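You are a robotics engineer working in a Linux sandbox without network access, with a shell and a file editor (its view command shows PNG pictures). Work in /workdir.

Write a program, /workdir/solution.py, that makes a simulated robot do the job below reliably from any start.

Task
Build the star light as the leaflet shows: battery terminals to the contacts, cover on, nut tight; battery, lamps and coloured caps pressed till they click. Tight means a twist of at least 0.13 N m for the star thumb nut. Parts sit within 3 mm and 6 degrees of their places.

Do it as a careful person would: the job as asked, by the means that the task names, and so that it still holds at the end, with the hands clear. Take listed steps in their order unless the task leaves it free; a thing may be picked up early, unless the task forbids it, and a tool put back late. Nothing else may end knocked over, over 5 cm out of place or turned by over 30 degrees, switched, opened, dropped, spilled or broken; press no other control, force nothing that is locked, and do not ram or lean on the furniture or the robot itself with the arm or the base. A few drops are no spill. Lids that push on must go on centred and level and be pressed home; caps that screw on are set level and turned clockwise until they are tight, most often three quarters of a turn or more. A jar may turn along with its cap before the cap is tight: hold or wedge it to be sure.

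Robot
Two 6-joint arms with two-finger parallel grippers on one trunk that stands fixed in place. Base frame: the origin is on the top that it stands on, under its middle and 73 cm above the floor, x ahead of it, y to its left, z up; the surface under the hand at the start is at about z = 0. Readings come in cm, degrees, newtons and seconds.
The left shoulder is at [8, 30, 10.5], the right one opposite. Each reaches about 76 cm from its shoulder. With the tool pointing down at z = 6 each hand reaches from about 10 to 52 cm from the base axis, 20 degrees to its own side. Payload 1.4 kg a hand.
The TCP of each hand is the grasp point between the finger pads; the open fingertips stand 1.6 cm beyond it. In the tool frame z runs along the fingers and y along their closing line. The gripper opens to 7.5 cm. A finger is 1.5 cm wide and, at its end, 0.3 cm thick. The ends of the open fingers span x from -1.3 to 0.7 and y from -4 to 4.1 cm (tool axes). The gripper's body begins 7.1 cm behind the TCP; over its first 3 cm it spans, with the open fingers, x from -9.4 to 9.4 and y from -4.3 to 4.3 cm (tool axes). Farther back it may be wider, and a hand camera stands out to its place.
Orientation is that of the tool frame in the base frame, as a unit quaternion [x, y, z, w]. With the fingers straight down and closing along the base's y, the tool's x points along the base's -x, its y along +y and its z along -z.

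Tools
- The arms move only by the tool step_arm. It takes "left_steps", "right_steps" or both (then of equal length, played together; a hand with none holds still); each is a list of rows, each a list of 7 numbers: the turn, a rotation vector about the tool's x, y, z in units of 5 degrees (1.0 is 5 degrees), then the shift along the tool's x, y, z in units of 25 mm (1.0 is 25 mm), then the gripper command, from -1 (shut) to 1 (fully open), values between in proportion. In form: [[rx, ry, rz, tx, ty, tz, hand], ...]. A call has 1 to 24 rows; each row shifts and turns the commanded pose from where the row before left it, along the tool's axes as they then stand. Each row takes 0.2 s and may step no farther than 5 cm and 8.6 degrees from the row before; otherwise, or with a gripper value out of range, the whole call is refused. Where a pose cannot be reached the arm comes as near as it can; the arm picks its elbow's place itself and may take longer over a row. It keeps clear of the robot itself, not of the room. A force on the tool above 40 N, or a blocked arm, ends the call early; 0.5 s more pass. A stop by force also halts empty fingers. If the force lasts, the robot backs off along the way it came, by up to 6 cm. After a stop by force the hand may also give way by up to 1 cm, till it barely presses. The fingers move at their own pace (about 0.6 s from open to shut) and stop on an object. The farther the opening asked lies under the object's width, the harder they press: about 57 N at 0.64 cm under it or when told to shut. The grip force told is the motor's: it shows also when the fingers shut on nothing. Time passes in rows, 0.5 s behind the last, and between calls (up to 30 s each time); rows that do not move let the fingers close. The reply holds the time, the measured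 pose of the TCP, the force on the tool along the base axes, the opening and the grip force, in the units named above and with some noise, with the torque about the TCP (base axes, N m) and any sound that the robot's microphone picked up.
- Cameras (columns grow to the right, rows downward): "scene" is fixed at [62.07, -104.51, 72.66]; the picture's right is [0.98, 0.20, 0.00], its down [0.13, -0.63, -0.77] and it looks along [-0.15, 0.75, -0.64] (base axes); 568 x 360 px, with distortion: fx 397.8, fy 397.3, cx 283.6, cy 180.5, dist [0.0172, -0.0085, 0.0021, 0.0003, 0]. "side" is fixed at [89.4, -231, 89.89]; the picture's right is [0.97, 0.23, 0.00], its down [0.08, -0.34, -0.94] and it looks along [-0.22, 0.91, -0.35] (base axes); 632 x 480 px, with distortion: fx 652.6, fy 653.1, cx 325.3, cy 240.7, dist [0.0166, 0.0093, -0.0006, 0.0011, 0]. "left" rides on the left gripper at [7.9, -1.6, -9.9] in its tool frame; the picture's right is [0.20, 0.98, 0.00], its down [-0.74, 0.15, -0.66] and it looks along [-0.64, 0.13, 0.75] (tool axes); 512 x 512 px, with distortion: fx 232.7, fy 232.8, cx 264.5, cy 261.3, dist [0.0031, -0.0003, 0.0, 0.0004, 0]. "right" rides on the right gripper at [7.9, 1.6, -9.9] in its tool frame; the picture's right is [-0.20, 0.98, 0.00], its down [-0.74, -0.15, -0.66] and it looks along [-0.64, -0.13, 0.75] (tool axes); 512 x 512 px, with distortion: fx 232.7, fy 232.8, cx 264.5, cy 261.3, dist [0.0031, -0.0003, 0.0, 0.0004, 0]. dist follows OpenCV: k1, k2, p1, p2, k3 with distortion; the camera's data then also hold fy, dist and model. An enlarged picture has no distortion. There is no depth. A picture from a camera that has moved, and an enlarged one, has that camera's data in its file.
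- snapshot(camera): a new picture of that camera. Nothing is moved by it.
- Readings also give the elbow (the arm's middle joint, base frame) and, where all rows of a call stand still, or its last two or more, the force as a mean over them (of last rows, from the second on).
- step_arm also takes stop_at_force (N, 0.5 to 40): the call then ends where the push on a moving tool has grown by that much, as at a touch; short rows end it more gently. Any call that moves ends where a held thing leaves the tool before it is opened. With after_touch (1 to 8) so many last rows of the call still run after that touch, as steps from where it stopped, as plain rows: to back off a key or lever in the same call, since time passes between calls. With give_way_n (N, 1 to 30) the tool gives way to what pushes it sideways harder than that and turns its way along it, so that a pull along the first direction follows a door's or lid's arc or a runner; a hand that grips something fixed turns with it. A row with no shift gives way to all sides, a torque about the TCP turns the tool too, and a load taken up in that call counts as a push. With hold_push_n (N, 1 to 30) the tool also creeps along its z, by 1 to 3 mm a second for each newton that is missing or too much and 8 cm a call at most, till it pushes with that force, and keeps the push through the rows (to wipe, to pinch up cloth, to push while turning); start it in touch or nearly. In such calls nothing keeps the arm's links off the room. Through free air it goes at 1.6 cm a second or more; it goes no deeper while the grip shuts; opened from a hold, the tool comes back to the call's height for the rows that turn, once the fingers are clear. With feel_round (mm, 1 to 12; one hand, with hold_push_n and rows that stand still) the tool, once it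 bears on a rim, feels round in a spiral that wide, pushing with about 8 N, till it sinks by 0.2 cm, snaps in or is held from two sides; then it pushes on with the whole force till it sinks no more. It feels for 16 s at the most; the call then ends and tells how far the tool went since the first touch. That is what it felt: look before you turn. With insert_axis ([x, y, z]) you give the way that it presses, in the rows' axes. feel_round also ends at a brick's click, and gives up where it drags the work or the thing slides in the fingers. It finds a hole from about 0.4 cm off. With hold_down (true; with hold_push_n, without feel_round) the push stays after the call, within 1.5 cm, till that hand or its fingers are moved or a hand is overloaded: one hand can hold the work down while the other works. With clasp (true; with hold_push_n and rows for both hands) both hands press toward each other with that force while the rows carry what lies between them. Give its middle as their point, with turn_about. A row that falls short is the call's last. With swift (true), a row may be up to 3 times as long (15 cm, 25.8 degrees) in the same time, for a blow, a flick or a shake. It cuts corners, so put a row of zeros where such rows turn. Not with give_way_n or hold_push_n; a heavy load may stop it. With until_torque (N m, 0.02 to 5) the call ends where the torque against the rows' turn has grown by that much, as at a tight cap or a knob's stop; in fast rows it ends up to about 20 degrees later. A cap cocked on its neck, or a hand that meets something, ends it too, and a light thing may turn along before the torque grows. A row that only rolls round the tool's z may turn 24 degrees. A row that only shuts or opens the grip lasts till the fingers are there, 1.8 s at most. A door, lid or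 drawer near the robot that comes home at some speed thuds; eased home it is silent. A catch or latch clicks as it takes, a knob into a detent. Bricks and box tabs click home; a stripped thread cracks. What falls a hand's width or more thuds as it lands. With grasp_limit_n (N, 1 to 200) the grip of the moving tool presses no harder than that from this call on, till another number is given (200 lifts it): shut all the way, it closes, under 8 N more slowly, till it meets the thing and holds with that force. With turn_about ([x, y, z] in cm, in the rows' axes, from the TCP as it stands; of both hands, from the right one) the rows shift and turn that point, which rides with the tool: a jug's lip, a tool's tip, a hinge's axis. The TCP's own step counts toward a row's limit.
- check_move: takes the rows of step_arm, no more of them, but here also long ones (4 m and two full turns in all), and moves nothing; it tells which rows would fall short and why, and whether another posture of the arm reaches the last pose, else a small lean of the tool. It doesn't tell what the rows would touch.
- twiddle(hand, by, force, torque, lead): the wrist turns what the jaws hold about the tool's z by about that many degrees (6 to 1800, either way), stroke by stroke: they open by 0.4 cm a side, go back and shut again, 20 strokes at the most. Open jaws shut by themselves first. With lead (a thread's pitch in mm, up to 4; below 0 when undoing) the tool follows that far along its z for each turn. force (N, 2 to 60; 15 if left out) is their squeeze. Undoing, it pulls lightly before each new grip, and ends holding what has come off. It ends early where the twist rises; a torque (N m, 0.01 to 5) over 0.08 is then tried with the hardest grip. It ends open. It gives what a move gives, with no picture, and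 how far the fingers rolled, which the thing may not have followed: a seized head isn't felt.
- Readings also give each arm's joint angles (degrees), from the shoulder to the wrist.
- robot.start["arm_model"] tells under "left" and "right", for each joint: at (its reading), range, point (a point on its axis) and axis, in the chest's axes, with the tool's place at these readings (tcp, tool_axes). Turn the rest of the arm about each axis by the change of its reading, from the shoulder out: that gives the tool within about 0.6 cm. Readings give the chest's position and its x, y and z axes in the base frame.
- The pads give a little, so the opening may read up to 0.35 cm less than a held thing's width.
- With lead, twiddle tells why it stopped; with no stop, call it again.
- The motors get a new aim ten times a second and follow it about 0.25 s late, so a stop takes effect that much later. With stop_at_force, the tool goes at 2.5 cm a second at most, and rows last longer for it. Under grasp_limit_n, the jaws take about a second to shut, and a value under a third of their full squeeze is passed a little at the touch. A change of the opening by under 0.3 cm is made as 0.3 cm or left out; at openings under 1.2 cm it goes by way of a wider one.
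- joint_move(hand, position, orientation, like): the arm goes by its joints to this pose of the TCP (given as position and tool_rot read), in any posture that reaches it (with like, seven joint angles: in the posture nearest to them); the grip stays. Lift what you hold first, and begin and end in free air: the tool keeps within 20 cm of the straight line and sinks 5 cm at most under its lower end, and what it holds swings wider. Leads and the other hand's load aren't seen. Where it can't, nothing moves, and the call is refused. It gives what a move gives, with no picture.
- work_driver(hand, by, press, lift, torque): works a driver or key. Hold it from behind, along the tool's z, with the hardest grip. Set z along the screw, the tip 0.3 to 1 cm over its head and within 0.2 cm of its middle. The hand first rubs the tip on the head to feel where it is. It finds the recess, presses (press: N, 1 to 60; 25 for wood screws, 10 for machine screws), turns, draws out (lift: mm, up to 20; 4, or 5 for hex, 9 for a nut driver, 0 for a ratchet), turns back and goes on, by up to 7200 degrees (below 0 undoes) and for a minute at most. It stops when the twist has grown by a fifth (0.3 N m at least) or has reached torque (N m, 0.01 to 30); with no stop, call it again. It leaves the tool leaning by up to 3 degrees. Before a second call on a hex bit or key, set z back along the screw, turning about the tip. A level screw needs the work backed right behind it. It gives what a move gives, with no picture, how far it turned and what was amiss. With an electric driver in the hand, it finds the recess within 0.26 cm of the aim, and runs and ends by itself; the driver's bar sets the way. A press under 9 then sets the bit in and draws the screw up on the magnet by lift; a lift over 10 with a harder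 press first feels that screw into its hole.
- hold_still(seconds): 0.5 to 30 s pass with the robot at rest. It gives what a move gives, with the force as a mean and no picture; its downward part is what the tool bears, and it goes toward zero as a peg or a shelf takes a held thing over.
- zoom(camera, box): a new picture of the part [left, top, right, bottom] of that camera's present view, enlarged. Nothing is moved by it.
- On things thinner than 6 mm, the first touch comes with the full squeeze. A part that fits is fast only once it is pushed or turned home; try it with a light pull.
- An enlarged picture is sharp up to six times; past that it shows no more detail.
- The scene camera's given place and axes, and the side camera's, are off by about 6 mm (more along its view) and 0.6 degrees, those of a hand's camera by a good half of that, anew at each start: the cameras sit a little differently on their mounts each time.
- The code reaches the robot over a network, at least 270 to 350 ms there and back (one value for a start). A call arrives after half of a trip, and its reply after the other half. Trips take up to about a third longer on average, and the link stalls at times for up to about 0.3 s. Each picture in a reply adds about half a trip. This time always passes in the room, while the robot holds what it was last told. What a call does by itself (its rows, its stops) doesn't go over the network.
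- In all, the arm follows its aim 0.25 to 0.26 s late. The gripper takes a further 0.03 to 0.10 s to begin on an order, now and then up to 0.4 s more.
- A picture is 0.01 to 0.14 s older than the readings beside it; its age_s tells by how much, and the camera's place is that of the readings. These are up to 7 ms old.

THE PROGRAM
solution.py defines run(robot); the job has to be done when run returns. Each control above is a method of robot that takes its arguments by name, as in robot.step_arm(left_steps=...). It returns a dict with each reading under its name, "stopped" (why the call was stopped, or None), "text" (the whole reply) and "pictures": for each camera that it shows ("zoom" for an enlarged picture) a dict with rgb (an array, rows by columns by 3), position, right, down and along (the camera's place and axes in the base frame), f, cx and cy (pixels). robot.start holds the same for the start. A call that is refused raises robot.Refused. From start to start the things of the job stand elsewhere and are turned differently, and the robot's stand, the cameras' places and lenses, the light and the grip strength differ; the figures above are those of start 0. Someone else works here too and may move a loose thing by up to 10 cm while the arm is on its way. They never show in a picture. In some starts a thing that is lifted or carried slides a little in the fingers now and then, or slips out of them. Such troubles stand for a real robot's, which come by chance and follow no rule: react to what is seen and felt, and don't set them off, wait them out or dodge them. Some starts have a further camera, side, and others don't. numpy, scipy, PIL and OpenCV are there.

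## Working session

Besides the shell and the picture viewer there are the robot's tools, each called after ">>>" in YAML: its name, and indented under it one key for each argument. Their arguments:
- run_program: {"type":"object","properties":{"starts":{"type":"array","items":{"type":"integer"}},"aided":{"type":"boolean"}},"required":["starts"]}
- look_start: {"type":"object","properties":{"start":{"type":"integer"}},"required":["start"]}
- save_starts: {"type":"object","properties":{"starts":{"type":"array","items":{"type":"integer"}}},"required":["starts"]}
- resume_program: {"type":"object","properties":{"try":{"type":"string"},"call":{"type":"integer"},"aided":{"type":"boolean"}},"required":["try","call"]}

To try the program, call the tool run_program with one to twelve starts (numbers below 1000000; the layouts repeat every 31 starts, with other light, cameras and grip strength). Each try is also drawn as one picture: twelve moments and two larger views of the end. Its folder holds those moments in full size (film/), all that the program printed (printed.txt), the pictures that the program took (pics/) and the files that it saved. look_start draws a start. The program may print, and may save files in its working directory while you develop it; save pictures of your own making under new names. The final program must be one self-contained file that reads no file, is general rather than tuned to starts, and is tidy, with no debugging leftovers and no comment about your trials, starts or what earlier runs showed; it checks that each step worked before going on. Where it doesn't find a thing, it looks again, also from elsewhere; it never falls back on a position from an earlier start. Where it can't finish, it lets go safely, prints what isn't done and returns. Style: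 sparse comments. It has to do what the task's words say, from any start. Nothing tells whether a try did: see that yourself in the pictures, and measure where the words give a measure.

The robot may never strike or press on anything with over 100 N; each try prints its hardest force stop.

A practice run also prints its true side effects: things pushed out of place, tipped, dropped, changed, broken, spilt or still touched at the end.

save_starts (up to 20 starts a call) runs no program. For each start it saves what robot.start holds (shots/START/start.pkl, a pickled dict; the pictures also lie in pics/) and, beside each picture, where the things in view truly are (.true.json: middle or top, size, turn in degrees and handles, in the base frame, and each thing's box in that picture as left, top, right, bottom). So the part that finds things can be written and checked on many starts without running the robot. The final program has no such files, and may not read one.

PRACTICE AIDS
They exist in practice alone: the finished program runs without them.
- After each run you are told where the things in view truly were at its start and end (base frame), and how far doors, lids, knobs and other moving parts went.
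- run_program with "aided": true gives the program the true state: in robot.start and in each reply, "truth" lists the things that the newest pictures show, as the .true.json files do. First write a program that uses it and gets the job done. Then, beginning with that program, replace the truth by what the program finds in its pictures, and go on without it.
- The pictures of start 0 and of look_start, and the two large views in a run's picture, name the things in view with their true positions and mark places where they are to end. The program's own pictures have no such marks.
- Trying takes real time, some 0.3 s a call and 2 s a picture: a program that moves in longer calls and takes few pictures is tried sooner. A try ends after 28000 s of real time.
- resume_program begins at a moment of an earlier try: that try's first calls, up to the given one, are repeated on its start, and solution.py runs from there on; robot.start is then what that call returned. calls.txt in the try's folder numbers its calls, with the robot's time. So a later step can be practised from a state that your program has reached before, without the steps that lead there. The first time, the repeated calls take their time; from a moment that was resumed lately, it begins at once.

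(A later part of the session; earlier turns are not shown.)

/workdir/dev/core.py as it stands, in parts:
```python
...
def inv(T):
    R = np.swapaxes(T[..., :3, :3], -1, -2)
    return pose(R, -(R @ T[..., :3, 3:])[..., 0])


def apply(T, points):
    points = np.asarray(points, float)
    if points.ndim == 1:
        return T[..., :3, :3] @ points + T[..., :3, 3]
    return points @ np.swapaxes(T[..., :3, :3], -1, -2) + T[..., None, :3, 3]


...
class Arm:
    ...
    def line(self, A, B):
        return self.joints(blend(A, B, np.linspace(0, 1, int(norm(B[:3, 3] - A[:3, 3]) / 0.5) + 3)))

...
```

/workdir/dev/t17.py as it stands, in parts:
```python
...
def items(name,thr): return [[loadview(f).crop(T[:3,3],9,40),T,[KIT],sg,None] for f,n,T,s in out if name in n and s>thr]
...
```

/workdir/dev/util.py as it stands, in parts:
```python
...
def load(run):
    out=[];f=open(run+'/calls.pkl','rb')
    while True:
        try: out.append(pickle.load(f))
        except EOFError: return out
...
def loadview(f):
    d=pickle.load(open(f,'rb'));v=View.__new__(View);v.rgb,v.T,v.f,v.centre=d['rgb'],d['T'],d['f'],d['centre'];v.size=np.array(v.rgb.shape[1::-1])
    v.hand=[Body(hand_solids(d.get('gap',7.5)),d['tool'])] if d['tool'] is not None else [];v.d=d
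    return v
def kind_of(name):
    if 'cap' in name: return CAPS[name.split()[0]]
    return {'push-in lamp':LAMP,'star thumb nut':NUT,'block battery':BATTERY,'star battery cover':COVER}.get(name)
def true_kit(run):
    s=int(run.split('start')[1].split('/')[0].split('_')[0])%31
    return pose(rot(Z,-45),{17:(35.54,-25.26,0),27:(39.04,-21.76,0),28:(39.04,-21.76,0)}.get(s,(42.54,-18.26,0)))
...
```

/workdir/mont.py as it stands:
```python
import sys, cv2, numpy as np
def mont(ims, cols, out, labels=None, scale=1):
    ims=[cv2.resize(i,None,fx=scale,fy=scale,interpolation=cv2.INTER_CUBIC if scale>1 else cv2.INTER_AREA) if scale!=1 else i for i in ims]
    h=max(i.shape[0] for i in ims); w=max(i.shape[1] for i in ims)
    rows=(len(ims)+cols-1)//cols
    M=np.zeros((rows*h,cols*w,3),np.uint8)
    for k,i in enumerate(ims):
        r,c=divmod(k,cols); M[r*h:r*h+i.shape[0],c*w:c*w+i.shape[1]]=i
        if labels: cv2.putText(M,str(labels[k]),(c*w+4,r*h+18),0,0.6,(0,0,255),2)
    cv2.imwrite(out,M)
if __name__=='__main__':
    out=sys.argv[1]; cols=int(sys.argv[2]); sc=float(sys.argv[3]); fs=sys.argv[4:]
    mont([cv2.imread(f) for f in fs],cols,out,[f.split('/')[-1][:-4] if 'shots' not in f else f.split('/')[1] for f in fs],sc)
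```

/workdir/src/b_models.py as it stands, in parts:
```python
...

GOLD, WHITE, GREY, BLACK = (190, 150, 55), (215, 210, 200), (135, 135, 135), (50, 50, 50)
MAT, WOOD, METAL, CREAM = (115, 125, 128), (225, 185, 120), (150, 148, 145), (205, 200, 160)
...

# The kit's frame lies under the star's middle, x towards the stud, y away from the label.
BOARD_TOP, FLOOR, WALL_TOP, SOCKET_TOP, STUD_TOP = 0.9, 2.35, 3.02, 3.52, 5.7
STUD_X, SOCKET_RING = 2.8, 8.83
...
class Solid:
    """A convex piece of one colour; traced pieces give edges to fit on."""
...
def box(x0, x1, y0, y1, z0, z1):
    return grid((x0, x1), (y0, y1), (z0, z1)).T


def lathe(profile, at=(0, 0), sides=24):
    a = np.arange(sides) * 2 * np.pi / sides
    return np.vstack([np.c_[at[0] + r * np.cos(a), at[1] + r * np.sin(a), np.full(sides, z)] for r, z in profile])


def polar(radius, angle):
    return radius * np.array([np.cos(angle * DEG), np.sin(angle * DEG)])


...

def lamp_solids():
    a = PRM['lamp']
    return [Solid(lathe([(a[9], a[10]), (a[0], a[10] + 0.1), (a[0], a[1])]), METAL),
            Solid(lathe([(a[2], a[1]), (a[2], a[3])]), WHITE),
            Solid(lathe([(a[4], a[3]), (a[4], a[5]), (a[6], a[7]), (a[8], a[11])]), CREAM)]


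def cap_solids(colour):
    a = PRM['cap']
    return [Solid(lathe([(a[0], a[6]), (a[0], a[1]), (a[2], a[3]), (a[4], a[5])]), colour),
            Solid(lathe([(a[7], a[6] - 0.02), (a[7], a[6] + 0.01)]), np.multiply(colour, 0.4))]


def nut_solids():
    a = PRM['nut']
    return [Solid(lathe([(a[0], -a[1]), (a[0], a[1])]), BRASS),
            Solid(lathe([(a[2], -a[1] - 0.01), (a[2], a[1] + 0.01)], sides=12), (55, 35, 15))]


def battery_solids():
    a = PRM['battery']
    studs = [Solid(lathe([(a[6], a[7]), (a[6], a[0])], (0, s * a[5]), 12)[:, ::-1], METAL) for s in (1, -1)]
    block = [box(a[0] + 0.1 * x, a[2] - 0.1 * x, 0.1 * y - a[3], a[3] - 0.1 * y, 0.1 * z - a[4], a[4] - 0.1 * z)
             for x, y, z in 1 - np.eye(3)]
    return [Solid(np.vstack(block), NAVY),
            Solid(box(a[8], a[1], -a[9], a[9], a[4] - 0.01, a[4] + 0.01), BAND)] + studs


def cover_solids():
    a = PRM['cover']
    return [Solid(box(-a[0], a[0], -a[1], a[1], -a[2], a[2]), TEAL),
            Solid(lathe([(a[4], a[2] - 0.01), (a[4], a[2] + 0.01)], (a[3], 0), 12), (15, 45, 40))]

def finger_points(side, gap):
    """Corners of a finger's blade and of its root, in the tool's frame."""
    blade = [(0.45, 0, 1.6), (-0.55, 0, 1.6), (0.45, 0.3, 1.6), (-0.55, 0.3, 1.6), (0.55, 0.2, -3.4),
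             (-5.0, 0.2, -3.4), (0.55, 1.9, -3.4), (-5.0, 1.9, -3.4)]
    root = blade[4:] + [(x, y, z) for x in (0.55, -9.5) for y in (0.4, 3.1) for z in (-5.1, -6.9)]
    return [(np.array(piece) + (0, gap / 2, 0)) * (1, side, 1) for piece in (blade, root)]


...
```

```bash
cd /workdir && cat src/g_bench.py dev/util.py dev/lib2.py solution.py build.py
```

```text
# --------------------------------------------------------- moving and looking

class Trouble(Exception):
    """A step did not go as planned."""


def wrist_turns(azimuth, tilts, sides, rolls):
    """Tool orientations as the wrist makes them: tilted outwards, sideways, and rolled."""
    tilt, side, roll = grid(tilts, sides, rolls)
    return rot(Z, azimuth) @ rot(Y, 180 - tilt) @ rot(X, side) @ rot(Z, roll)


def effort(q, other):
    return (np.abs(q - other) * (1.5, 1.5, 1, 1, 1, 0.8)).max(-1)


class Bench:
    """The working arm and what it knows of the table."""

    def __init__(self, robot):
        self.robot, self.arm = robot, Arm(robot, "right")
        self.parts, self.held = [], None
        self.ground = np.zeros(CELLS, np.float32)
        self.calibration = self.perches = None

    def bodies(self, without=None):
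        return [part.body for part in self.parts if part.body and part is not without and part is not self.held]

    def space(self, without=None):
        return Space(self.ground, self.bodies(without))

    def azimuth(self, point):
        return heading(point - apply(inv(self.arm.kit), self.arm.base))

    def clear(self, q, space, margin, gap=None):
        """Which of these postures keep the margin, with the load, from all that stands about."""
        arm, good = self.arm, self.arm.leeway(q) > -2.5
        T = arm.tool(q[good])
        gaps = [max(arm.opening, arm.width) if gap is None else gap]
        free = (space.hand_room(T, gaps, margin) > margin) & (space.link_room(arm.links(q[good])) > 0)
        if self.held:
            free &= space.room(apply(T @ self.held.in_hand, self.held.kind.skin), margin) > margin
        good[good] = free
        return good

    def rise(self, T, height=14.0):
        """Postures from a pose straight up, for as far as the joints allow."""
        q = inverse(self.arm.base, self.arm.kit @ pose(p=np.arange(0, height + 0.1, 0.5)[:, None] * Z) @ T, True)
        slack = self.arm.leeway(q)
        return q[np.logical_and.accumulate(slack >= min(slack[0], 0) - 0.5)]

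    def route(self, T):
        """Up, across and down, as low as is safe."""
        space, up, down = self.space(), self.rise(self.arm.T), self.rise(T)

        def across(a, b):
            return np.linspace(a, b, int(effort(a, b) / 1.5) + 2)

        for margin in (1.5, 0.6):
            first = [int(self.clear(path, space, margin).argmax()) for path in (up, down)]
            for extra in (0, 3, 6, 10, 16, 28):
                a, b = up[:first[0] + extra + 1], down[:first[1] + extra + 1]
                if self.clear(middle := across(a[-1], b[-1]), space, margin).all():
                    return np.vstack([a, middle, b[::-1]])
            for via in self.perches[np.argsort(effort(self.perches, up[-1]) + effort(self.perches, down[-1]))[:40]]:
                if self.clear(middle := np.vstack([across(up[-1], via), across(via, down[-1])]), space, margin).all():
                    return np.vstack([up, middle, down[::-1]])
        raise Trouble("no free way")

    def travel(self, T):
        if stopped := self.arm.follow(self.route(T)):
            raise Trouble(f"stopped on the way: {stopped}")

    def viewpoints(self, target, distances, steep=50):
        """Free postures from which the hand's camera has the target above the fingers."""
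        arm = self.arm
        R = wrist_turns(self.azimuth(target), range(0, 61, 15), range(-48, 49, 16), range(-105, 106, 30))
        ray = arm.mount[:3, :3] @ unit((0, -0.35, 1))
        R = R[(R @ ray)[:, 2] < -np.sin(steep * DEG)]
        q = arm.joints(np.vstack([pose(R, target - R @ (arm.mount[:3, 3] + d * ray)) for d in distances]))
        q = q[arm.leeway(q) > 3]
        return q[self.clear(q, self.space(), 3.0)]

    def in_sight(self, q, points):
        """For each posture and point, the pixels to a cm at which the camera sees it, or 0."""
        local = apply(inv(self.arm.tool(q) @ self.arm.mount), points)
        u, v = (local[..., k] / np.maximum(local[..., 2], 1e-3) for k in (0, 1))
        free = (np.abs(u) < 0.95) & (v > -1) & (v < -0.15) & (local[..., 2] > 5)
        return free * self.robot.start["pictures"][self.arm.side]["f"] / np.maximum(norm(local), 1)

    def park_other_arm(self):
        arm = Arm(self.robot, "left")
        lifted = self.lift_path(arm)
        arm.follow(np.vstack([lifted, np.linspace(lifted[-1], (40, 0, 80, 70, 90, 0), 30)]))

    @staticmethod
    def lift_path(arm):
        """Takes the fingertips straight up, tilting the tool outwards as the wrist needs it."""
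        T, t = arm.T, np.linspace(0, 1, 25)
        R = rot(rot(Z, arm.q[0]) @ Y, -30 * t ** 2) @ T[:3, :3]
        path = arm.joints(pose(R, T[:3, 3] + 11 * t[:, None] * Z))
        return np.vstack([arm.q, path[arm.leeway(path) > -2]])

    def first_sight_of_kit(self):
        """The kit's rough pose, from a fixed camera or else from the hand's."""
        arm, fixed = self.arm, [name for name in ("scene", "side") if name in self.robot.start["pictures"]]
        T, support = find_kit(View(self.robot.start["pictures"]["scene"]))
        if support > 0.45:
            return T
        arm.follow(self.lift_path(arm))
        for q in ((-65, -10, 85, 75, 90, 0), (-20, -10, 70, 80, 50, 100), (15, 0, 65, 80, 50, 100)):
            arm.follow(np.linspace(arm.q, q, 30))
            for name in fixed + [arm.side]:
                T, support = find_kit(View(self.robot.snapshot(camera=name)["pictures"][name]))
                if support > 0.45:
                    return T
        raise Trouble("the star was not found")

    def lay_ground(self):
        self.ground[:] = 0
        for body in (KIT, KEEP_OUT, STAND.at(inv(self.arm.kit))):
            stamp(self.ground, body)

    def calibrate(self):
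        arm = self.arm
        self.calibration = Calibration(arm, self.first_sight_of_kit())
        self.lay_ground()
        choices = self.perches = self.viewpoints(FLOOR * Z, (27, 34), steep=48)
        taken = []
        for _ in range(12):
            novelty = np.min([norm(choices - q) for q in taken], 0) if taken else 0
            q = choices[np.argmax(novelty - 0.6 * effort(choices, arm.q))]
            self.travel(arm.tool(q))
            taken.append(q)
            self.calibration.add(arm.snapshot())
            if len(self.calibration.sights) >= 6:
                return self.lay_ground()
        raise Trouble("the star was not seen well enough")
import sys,json,glob,pickle,time
sys.path[:0]=['/workdir/dev','/workdir']
from core import *
import core
from mont import mont
np.set_printoptions(suppress=True,linewidth=200,precision=2)
def loadpic(p):
    c=json.load(open(p[:-4]+'.json'));c['rgb']=cv2.imread(p)[:,:,::-1].copy();return c
def load(run):
    out=[];f=open(run+'/calls.pkl','rb')
    while True:
        try: out.append(pickle.load(f))
        except EOFError: return out
def draw(v,bodies,others=(),sc=1,col=(0,0,255),step=5,im=None):
    if im is None: im=cv2.resize(v.rgb[:,:,::-1],None,fx=sc,fy=sc,interpolation=cv2.INTER_CUBIC if sc>=1 else cv2.INTER_AREA)
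    for b in bodies:
        P,n,c,_=outline(b,v,list(others),step)
        if not len(P): continue
        f,w=nearest_edges(edge_response(v,v.project(P),n,c,3,1.1),3);w=w/(1+(f/1.2)**2)**2
        for p,ww in zip((v.project(P)+.5)*sc-.5,w): cv2.circle(im,tuple(np.rint(p*16).astype(int)),10,(0,220,0) if ww>.25 else col,-1,cv2.LINE_AA,4)
    return im
def bundle(make,key,items,free,reaches=(6,4,3,3),psig=.2):
    """items: [view,T,others,sigma,frame or None]; refines PRM[key][free] and poses"""
    n=len(free);P=core.PRM[key]
    X0=[it[1].copy() for it in items]
    for L in reaches:
        S=make();dS=[]
        for j in free: P[j]+=1e-3;dS.append(np.vstack([s.points for s in make()]));P[j]-=1e-3
        V0=np.vstack([s.points for s in S]);off=np.cumsum([0]+[len(s.points) for s in S]);B=[]
        for v,T,o,sg,F in items:
            pl,nn,c,src=outline(Body(S,T),v,o,4);F=pose(p=T[:3,3]) if F is None else F
            J=edge_jacobian(v,pl,nn,F);k,ia,ib=src[:,:3].astype(int).T;t=src[:,3:]
            K=np.array([((((d-V0)[off[k]+ia]*(1-t)+(d-V0)[off[k]+ib]*t)@T[:3,:3].T@F[:3,:3])*J[:,:3]).sum(1)*1e3 for d in dS]).T
            B.append((J,K,*nearest_edges(edge_response(v,v.project(pl),nn,c,L,1+L/24),L),F))
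        x=np.zeros(n+6*len(items))
        for it in range(6):
            H=np.zeros((len(x),)*2);g=np.zeros(len(x));H[:n,:n]=np.eye(n)/psig**2;q=[]
            for i,(J,K,d,w,F) in enumerate(B):
                ix=np.r_[0:n,n+6*i:n+6*i+6];M=np.c_[K,J];r=d-M@x[ix];W=w/(1+(r/max(1,L/(2+it)))**2)**2
                H[np.ix_(ix,ix)]+=M.T@(M*W[:,None]);g[ix]+=M.T@(W*d);e=untwist(inv(F)@items[i][1]@inv(X0[i])@F);s=np.array(items[i][3])
                H[ix[n:],ix[n:]]+=9/s**2;g[ix[n:]]-=9*e/s**2;q.append(W.mean())
            x=np.linalg.solve(H,g)
        for a,j in enumerate(free): P[j]+=x[a]
        for i,it in enumerate(items): F=B[i][4];it[1]=F@twist(x[n+6*i:n+6*i+6])@inv(F)@it[1]
    print(key,np.round(P,3).tolist(),'support',np.round(np.mean(q),2))
def loadview(f):
    d=pickle.load(open(f,'rb'));v=View.__new__(View);v.rgb,v.T,v.f,v.centre=d['rgb'],d['T'],d['f'],d['centre'];v.size=np.array(v.rgb.shape[1::-1])
    v.hand=[Body(hand_solids(d.get('gap',7.5)),d['tool'])] if d['tool'] is not None else [];v.d=d
    return v
def kind_of(name):
    if 'cap' in name: return CAPS[name.split()[0]]
    return {'push-in lamp':LAMP,'star thumb nut':NUT,'block battery':BATTERY,'star battery cover':COVER}.get(name)
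def true_kit(run):
    s=int(run.split('start')[1].split('/')[0].split('_')[0])%31
    return pose(rot(Z,-45),{17:(35.54,-25.26,0),27:(39.04,-21.76,0),28:(39.04,-21.76,0)}.get(s,(42.54,-18.26,0)))
G0=stamp(np.zeros(CELLS,np.float32),KIT)
import sys,pickle,time
sys.path[:0]=['/workdir/dev']
import numpy as np
np.set_printoptions(suppress=True,linewidth=200,precision=2)
_log=None
def log(*a):
    global _log
    if _log is None: _log=open('log.txt','w')
    print(*a,file=_log,flush=True)
class Rec:
    """wraps robot, records all replies (pictures lie in pics/)"""
    def __init__(s,robot):
        s.robot=robot;s.start=robot.start;s.Refused=robot.Refused;s.n=0;s.f=open('calls.pkl','wb');s.truth={};s.clock=0;s.save('start',{},robot.start)
    def save(s,name,kw,r):
        d={k:v for k,v in r.items() if k!='pictures'};d['pictures']={k:{a:b for a,b in v.items() if a!='rgb'} for k,v in r['pictures'].items()}
        pickle.dump((s.n,name,kw,d),s.f);s.f.flush();s.n+=1;s.last=r;s.clock=r.get('clock',s.clock)
    def __getattr__(s,name):
        def call(**kw):
            r=getattr(s.robot,name)(**kw);s.save(name,kw,r);return r
        return call
def dumpview(v,name,**extra):
    pickle.dump(dict(rgb=v.rgb,T=v.T,f=v.f,centre=v.centre,tool=v.hand[0].T if v.hand else None,**extra),open(name+'.view','wb'))
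import sys; sys.path.insert(0,'/workdir/dev')
from lib2 import *
from core import *
def run(robot):
    robot=Rec(robot);b=Bench(robot);arm=b.arm
    b.park_other_arm()
    b.calibrate();c=b.calibration
    # wide spread of calibration views
    Q=np.vstack([b.viewpoints(np.array([x,y,1.]),(20,26,36),steep=30) for x in (-14,0,14) for y in (-6,6)]);taken=[arm.q]
    star=apply(pose(),np.c_[[polar(9,a) for a in range(0,360,30)],np.full(12,3.)])
    Q=Q[(b.in_sight(Q,star)>0).mean(1)>.55]
    for k in range(22):
        i=np.argmax(np.min([norm((Q-q)*(1,2,2,2,1,.5)) for q in taken],0)-.25*effort(Q,arm.q));taken.append(Q[i])
        b.travel(arm.tool(Q[i]));c.add(arm.snapshot())
    pickle.dump((c.sights,c.first,arm.told_mount),open('sights.pkl','wb'))
    def show(tag,T): log(tag,untwist(inv(T)@arm.T),arm.reading('joint angles')[[0,1,3,4,5,6]],arm.reading('ft_force'))
    for R in (rot(Z,b.azimuth(np.zeros(3))+40)@rot(Y,180),):
        T=pose(R,(0,0,11));b.travel(T);show('arrive',T)
        for s in (.5,.5,1,2): arm.call('hold_still',seconds=s);show(f'hold {s}',T)
        for ax in (0,1,2):
            T=arm.T;tot=0
            for d in (.1,.1,.1,.1,.1,-.1,-.1,-.1,-.1,-.1,-.1,-.1):
                st=np.zeros((1,6));st[0,ax]=d;tot+=d;arm.send(st);show(f'ax{ax} {tot:.1f}',T)
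        T=arm.T;tot=0
        for d in (-2,1,.5,.5,.5,.5,-.5,-.5,-1,2):
            st=np.zeros((2,6));st[:,2]=d/2;tot+=d;arm.send(st);show(f'z {tot:.1f}',T)
import glob,sys
src="\n\n".join(open(f).read().rstrip()+"\n" for f in sorted(glob.glob('/workdir/src/*.py')))
open('/workdir/dev/core.py','w').write(src)
if 'sol' in sys.argv: open('/workdir/solution.py','w').write(src)
```

```bash
cd /workdir && ls start0/pics shots | head -60 && cat shots/0/pics/*scene*.true.json | head -c 5000; ls *.png | head -50
```

```text
shots:
0
1
10
1000
1001
11
12
13
14
15
16
17
18
19
2
20
21
22
23
24
25
26
27
28
29
3
30
31
32
33
4
6
62
7
8
9

start0/pics:
000_left.json
000_left.png
000_right.json
000_right.png
000_scene.json
000_scene.png
000_side.json
000_side.png
{"time_s": 0.0, "things": [{"name": "star battery cover", "centre": [17.3, -11.6, 2.1], "size": [8.0, 4.0, 2.3], "yaw": -49.0, "tilt": 0, "foot_top_z": [0.9, 3.2], "box": [186, 140, 209, 163]}, {"name": "block battery", "centre": [11.7, -1.4, 1.8], "size": [4.8, 2.6, 1.7], "yaw": 172.0, "tilt": 0, "foot_top_z": [0.9, 2.6], "box": [183, 127, 200, 137]}, {"name": "star thumb nut", "centre": [27.4, 8.8, 1.6], "size": [2.4, 2.4, 1.4], "yaw": 165.0, "tilt": 0, "foot_top_z": [0.9, 2.3], "box": [243, 118, 251, 126]}, {"name": "push-in lamp", "centre": [25.6, 4.4, 1.7], "size": [1.6, 1.6, 3.0], "yaw": -118.0, "tilt": 90, "foot_top_z": [0.7, 2.6], "box": [234, 125, 242, 131]}, {"name": "red lamp cap", "centre": [60.3, -46.2, 2.8], "size": [3.9, 3.7, 4.6], "yaw": -68.0, "tilt": 90, "foot_top_z": [0.9, 4.6], "box": [314, 250, 337, 269]}, {"name": "push-in lamp", "centre": [20.9, 7.4, 1.7], "size": [1.6, 1.6, 3.0], "yaw": -173.0, "tilt": 90, "foot_top_z": [0.7, 2.6], "box": [225, 118, 230, 125]}, {"name": "green lamp cap", "centre": [72.0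, -33.8, 2.8], "size": [3.9, 3.7, 4.6], "yaw": 165.0, "tilt": 90, "foot_top_z": [0.9, 4.6], "box": [368, 218, 388, 240]}, {"name": "push-in lamp", "centre": [15.9, 6.1, 0.8], "size": [1.6, 1.6, 3.0], "yaw": -105.0, "tilt": 90, "foot_top_z": [-0.3, 1.9], "box": [209, 122, 217, 127]}, {"name": "yellow lamp cap", "centre": [62.6, -58.0, 1.9], "size": [3.9, 3.7, 4.6], "yaw": 76.0, "tilt": 90, "foot_top_z": [-0.8, 4.5], "box": [317, 299, 343, 325]}, {"name": "push-in lamp", "centre": [21.9, 2.8, 1.7], "size": [1.6, 1.6, 3.0], "yaw": -26.0, "tilt": 90, "foot_top_z": [0.7, 2.6], "box": [222, 126, 230, 132]}, {"name": "blue lamp cap", "centre": [48.4, -44.5, 2.8], "size": [3.9, 3.7, 4.6], "yaw": 5.0, "tilt": 90, "foot_top_z": [0.9, 4.6], "box": [265, 233, 284, 256]}, {"name": "push-in lamp", "centre": [40.8, 7.4, 1.7], "size": [1.6, 1.6, 3.0], "yaw": 104.0, "tilt": 90, "foot_top_z": [0.7, 2.6], "box": [280, 126, 289, 131]}, {"name": "pink lamp cap", "centre": [64.6, -35.6, 2.8], "size": [3.9, 3.7, 4.6], "yaw": 45.0, "tilt": 90, "foot_top_z": [0.9, 4.6], "box": [335, 217, 357, 239]}, {"name": "kraft party bag", "centre": [46.0, 20.3, 6.0], "corners": [[42.2, 27.4, 9.8], [38.3, 20.0, 6.6], [49.3, 13.1, 13.2], [53.9, 20.9, 0.6]], "top_z": 13.5, "box": [284, 71, 330, 126]}, {"name": "favour jar lid", "centre": [57.6, 8.1, 8.1], "size": [7.1, 7.1, 1.4], "yaw": 135.0, "tilt": 0, "foot_top_z": [7.4, 8.8], "box": [326, 108, 343, 123]}, {"name": "favour jar", "centre": [57.6, 8.1, 4.3], "size": [7.2, 7.1, 8.5], "yaw": 135.0, "tilt": 0, "foot_top_z": [0.0, 8.5], "box": [324, 118, 335, 139]}]}ls: cannot access '*.png': No such file or directory
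```

View /workdir/start0/pics/000_scene.png

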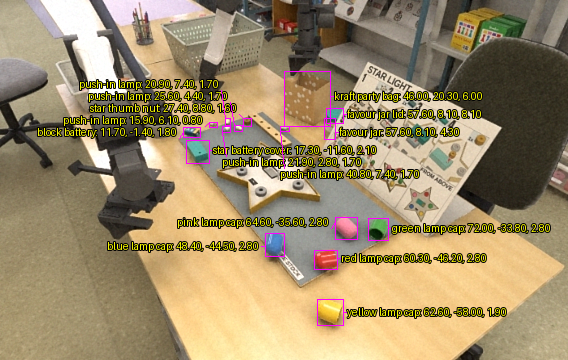

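```bash
cd /workdir && export OMP_NUM_THREADS=1 && cat > dev/t18.py <<'E'
from util import *
im=np.full((760,1300,3),255,np.uint8)
def px(p): return (int(650+p[0]*10),int(330-p[1]*10))
cv2.rectangle(im,px((-33.5,16.85)),px((33.5,-14.7)),(150,150,150),1)
cv2.rectangle(im,px((-33.4,13.5)),px((-10.6,10.86)),(50,150,200),1)
cv2.polylines(im,[np.array([px(polar(7.93 if k%2 else 15.85,90+36*k)) for k in range(10)])],True,(0,160,200))
cv2.line(im,px((-5,19.5)),px((45,19.5)),(0,0,0))
col={'push':(0,160,160),'star thumb':(0,100,200),'block':(160,80,0),'star battery':(160,160,0),'red':(0,0,255),'green':(0,200,0),'yellow':(0,220,220),'blue':(255,0,0),'pink':(200,100,255)}
data={}
for s in range(31):
    if s==5: continue
    K=true_kit(f'start{s}');th={}
    for f in glob.glob(f'/workdir/shots/{s}/pics/*.true.json'):
        for t in json.load(open(f))['things']:
            if kind_of(t['name']): th[(t['name'],tuple(t['centre']))]=t
    data[s]=list(th.values())
    for t in th.values():
        p=apply(inv(K),np.array(t['centre']));c=[v for k,v in col.items() if t['name'].startswith(k)][0]
        cv2.circle(im,px(p),4,c,-1 if t['tilt'] in(0,90) else 1)
        cv2.putText(im,str(s),(px(p)[0]+4,px(p)[1]),0,.3,c)
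K=true_kit('start0')
for b,c in (((6,-30,0),(0,0,200)),((6,30,0),(200,0,0)),((0,0,0),(0,0,0))):
    p=apply(inv(K),np.array(b,float));cv2.circle(im,px(p),47,c,1)
    if b[0]:
        for r in (53,65,70): cv2.circle(im,px(p),r*10,c,1)
cv2.imwrite('/tmp/lay.png',im);pickle.dump(data,open('/workdir/dev/layouts.pkl','wb'))
print({s:len(v) for s,v in data.items()})
for s,v in data.items():
    odd=[(t['name'][:10],t['tilt'],t['centre'][2]) for t in v if t['tilt']!=(90 if 'lamp' in t['name'] else 0)]
    if odd: print(s,odd)
E
cd dev && python3 t18.py
```

```text
{0: 13, 1: 13, 2: 13, 3: 13, 4: 13, 6: 13, 7: 13, 8: 13, 9: 13, 10: 13, 11: 13, 12: 13, 13: 13, 14: 13, 15: 13, 16: 13, 17: 13, 18: 13, 19: 13, 20: 13, 21: 13, 22: 13, 23: 13, 24: 13, 25: 13, 26: 13, 27: 13, 28: 13, 29: 13, 30: 13}
4 [('green lamp', 80, 2.3)]
6 [('block batt', 35, 1.4)]
7 [('star batte', 12, 2.0)]
8 [('push-in la', 77, 0.9)]
10 [('push-in la', 113, 1.0)]
11 [('block batt', 18, 1.5), ('red lamp c', 143, 2.3)]
15 [('green lamp', 0, 3.2)]
16 [('star batte', 11, 1.9), ('green lamp', 0, 3.2)]
18 [('star batte', 9, 1.8), ('green lamp', 0, 3.2)]
19 [('star thumb', 90, 1.1), ('blue lamp ', 143, 2.3), ('push-in la', 118, 1.1)]
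20 [('block batt', 16, 1.5)]
21 [('block batt', 26, 1.4)]
22 [('block batt', 19, 1.6), ('push-in la', 77, 0.8)]
23 [('star batte', 13, 1.9), ('block batt', 26, 1.5), ('green lamp', 0, 3.2)]
26 [('star batte', 10, 1.9)]
28 [('block batt', 17, 1.5), ('push-in la', 116, 1.0)]
29 [('push-in la', 117, 1.0)]
30 [('star batte', 11, 2.0)]
```

View /tmp/lay.png

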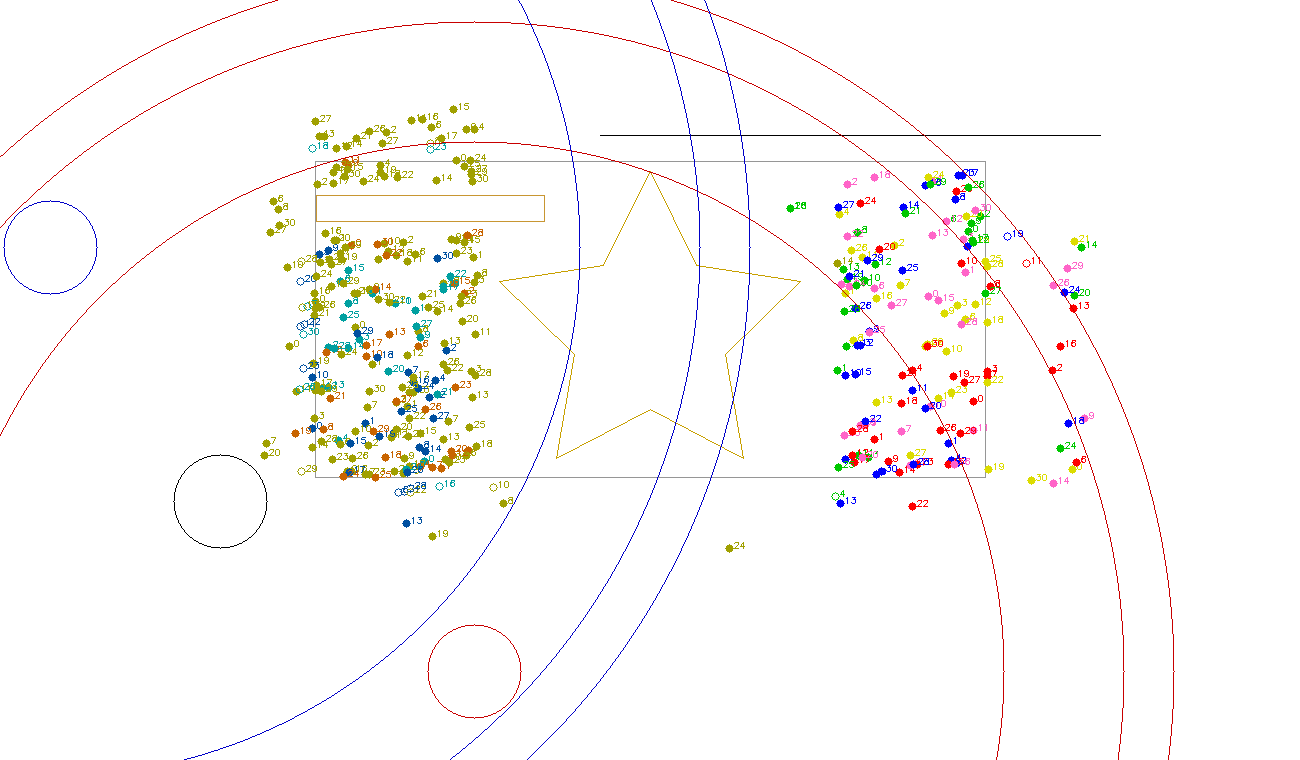

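```bash
cd /workdir && export OMP_NUM_THREADS=1 && python3 - <<'E'
import re
s=open('src/b_models.py').read()
a=s.index('GOLD, WHITE');b=s.index("# The kit's frame")
s=s[:a]+'''# Colours as they look once the mat is balanced to MAT.
MAT, WOOD, GOLD, WHITE = (115, 125, 128), (215, 190, 135), (185, 155, 65), (220, 220, 205)
GREY, BLACK, METAL = (135, 137, 137), (50, 50, 50), (141, 143, 145)
COLLAR, CREAM, BRASS = (215, 219, 217), (218, 217, 185), (186, 154, 68)
TEAL, NAVY, BAND = (77, 172, 172), (59, 118, 159), (212, 195, 85)
CAP_COLOURS = {"red": (209, 67, 58), "green": (86, 169, 89), "yellow": (224, 197, 67),
               "blue": (69, 123, 193), "pink": (208, 129, 159)}

'''+s[b:]
a=s.index('PRM = ');b=s.index('def finger_points')
s=s[:a]+'''def lamp_solids():
    """Round parts have their axis along z, a lamp or cap with its dome upwards."""
    return [Solid(lathe([(0.375, -1.49), (0.495, -1.39), (0.495, -0.5)]), METAL),
            Solid(lathe([(0.78, -0.5), (0.78, 0.55)]), COLLAR),
            Solid(lathe([(0.67, 0.55), (0.67, 0.95), (0.455, 1.35), (0.2, 1.42)]), CREAM)]


def cap_solids(colour):
    return [Solid(lathe([(1.915, -2.24), (1.915, 1.07), (1.61, 1.75), (0.8, 2.28)]), colour),
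            Solid(lathe([(1.62, -2.26), (1.62, -2.23)]), np.multiply(colour, 0.4))]


def nut_solids():
    return [Solid(lathe([(1.178, -0.7), (1.178, 0.7)]), BRASS),
            Solid(lathe([(0.277, -0.71), (0.277, 0.71)], sides=12), (55, 40, 15))]


def battery_solids():
    """The terminals point along -x."""
    block = [box(0.1 * x - 2.12, 2.31 - 0.1 * x, 0.1 * y - 1.27, 1.27 - 0.1 * y, 0.1 * z - 0.85, 0.85 - 0.1 * z)
             for x, y, z in 1 - np.eye(3)]
    studs = [Solid(lathe([(0.29, -2.385), (0.29, -2.12)], (0, y), 12)[:, ::-1], METAL) for y in (0.645, -0.645)]
    return [Solid(np.vstack(block), NAVY), Solid(box(-1.95, -1.13, -1.21, 1.21, 0.84, 0.86), BAND)] + studs


def cover_solids():
    return [Solid(box(-4, 4, -2, 2, -1.15, 1.15), TEAL),
            Solid(lathe([(0.355, 1.14), (0.355, 1.16)], (STUD_X, 0), 12), (20, 45, 45))]


'''+s[b:]
open('src/b_models.py','w').write(s)
E
python3 build.py && cat > dev/t19.py <<'E'
from util import *
g=pickle.load(open('gain.pkl','rb'));print(g)
fs=sorted(glob.glob('/workdir/runs/008_start19/wide*.view'))+sorted(glob.glob('/workdir/runs/008_start12/wide*.view'))[:3]
print(fs, loadview(fs[0]).d.keys())
ims=[loadview(f).rgb[:,:,::-1] for f in fs[:9]]
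cv2.imwrite('/tmp/a.png',np.vstack([np.hstack(ims[i:i+3]) for i in (0,3,6)]))
E
cd dev && python3 t19.py
```

```text
{'/workdir/runs/008_start12': array([0.98, 0.99, 1.04]), '/workdir/runs/008_start17': array([0.93, 1.  , 1.07]), '/workdir/runs/008_start19': array([0.97, 0.99, 1.03]), '/workdir/runs/008_start20': array([0.97, 0.99, 1.04]), '/workdir/runs/008_start3': array([0.97, 0.99, 1.03]), '/workdir/runs/008_start8': array([0.95, 0.99, 1.07])}
['/workdir/runs/008_start19/wide0.view', '/workdir/runs/008_start19/wide1.view', '/workdir/runs/008_start19/wide2.view', '/workdir/runs/008_start19/wide3.view', '/workdir/runs/008_start19/wide4.view', '/workdir/runs/008_start19/wide5.view', '/workdir/runs/008_start12/wide0.view', '/workdir/runs/008_start12/wide1.view', '/workdir/runs/008_start12/wide2.view'] dict_keys(['rgb', 'T', 'f', 'centre', 'tool', 'truth', 'kit', 'gap'])
```

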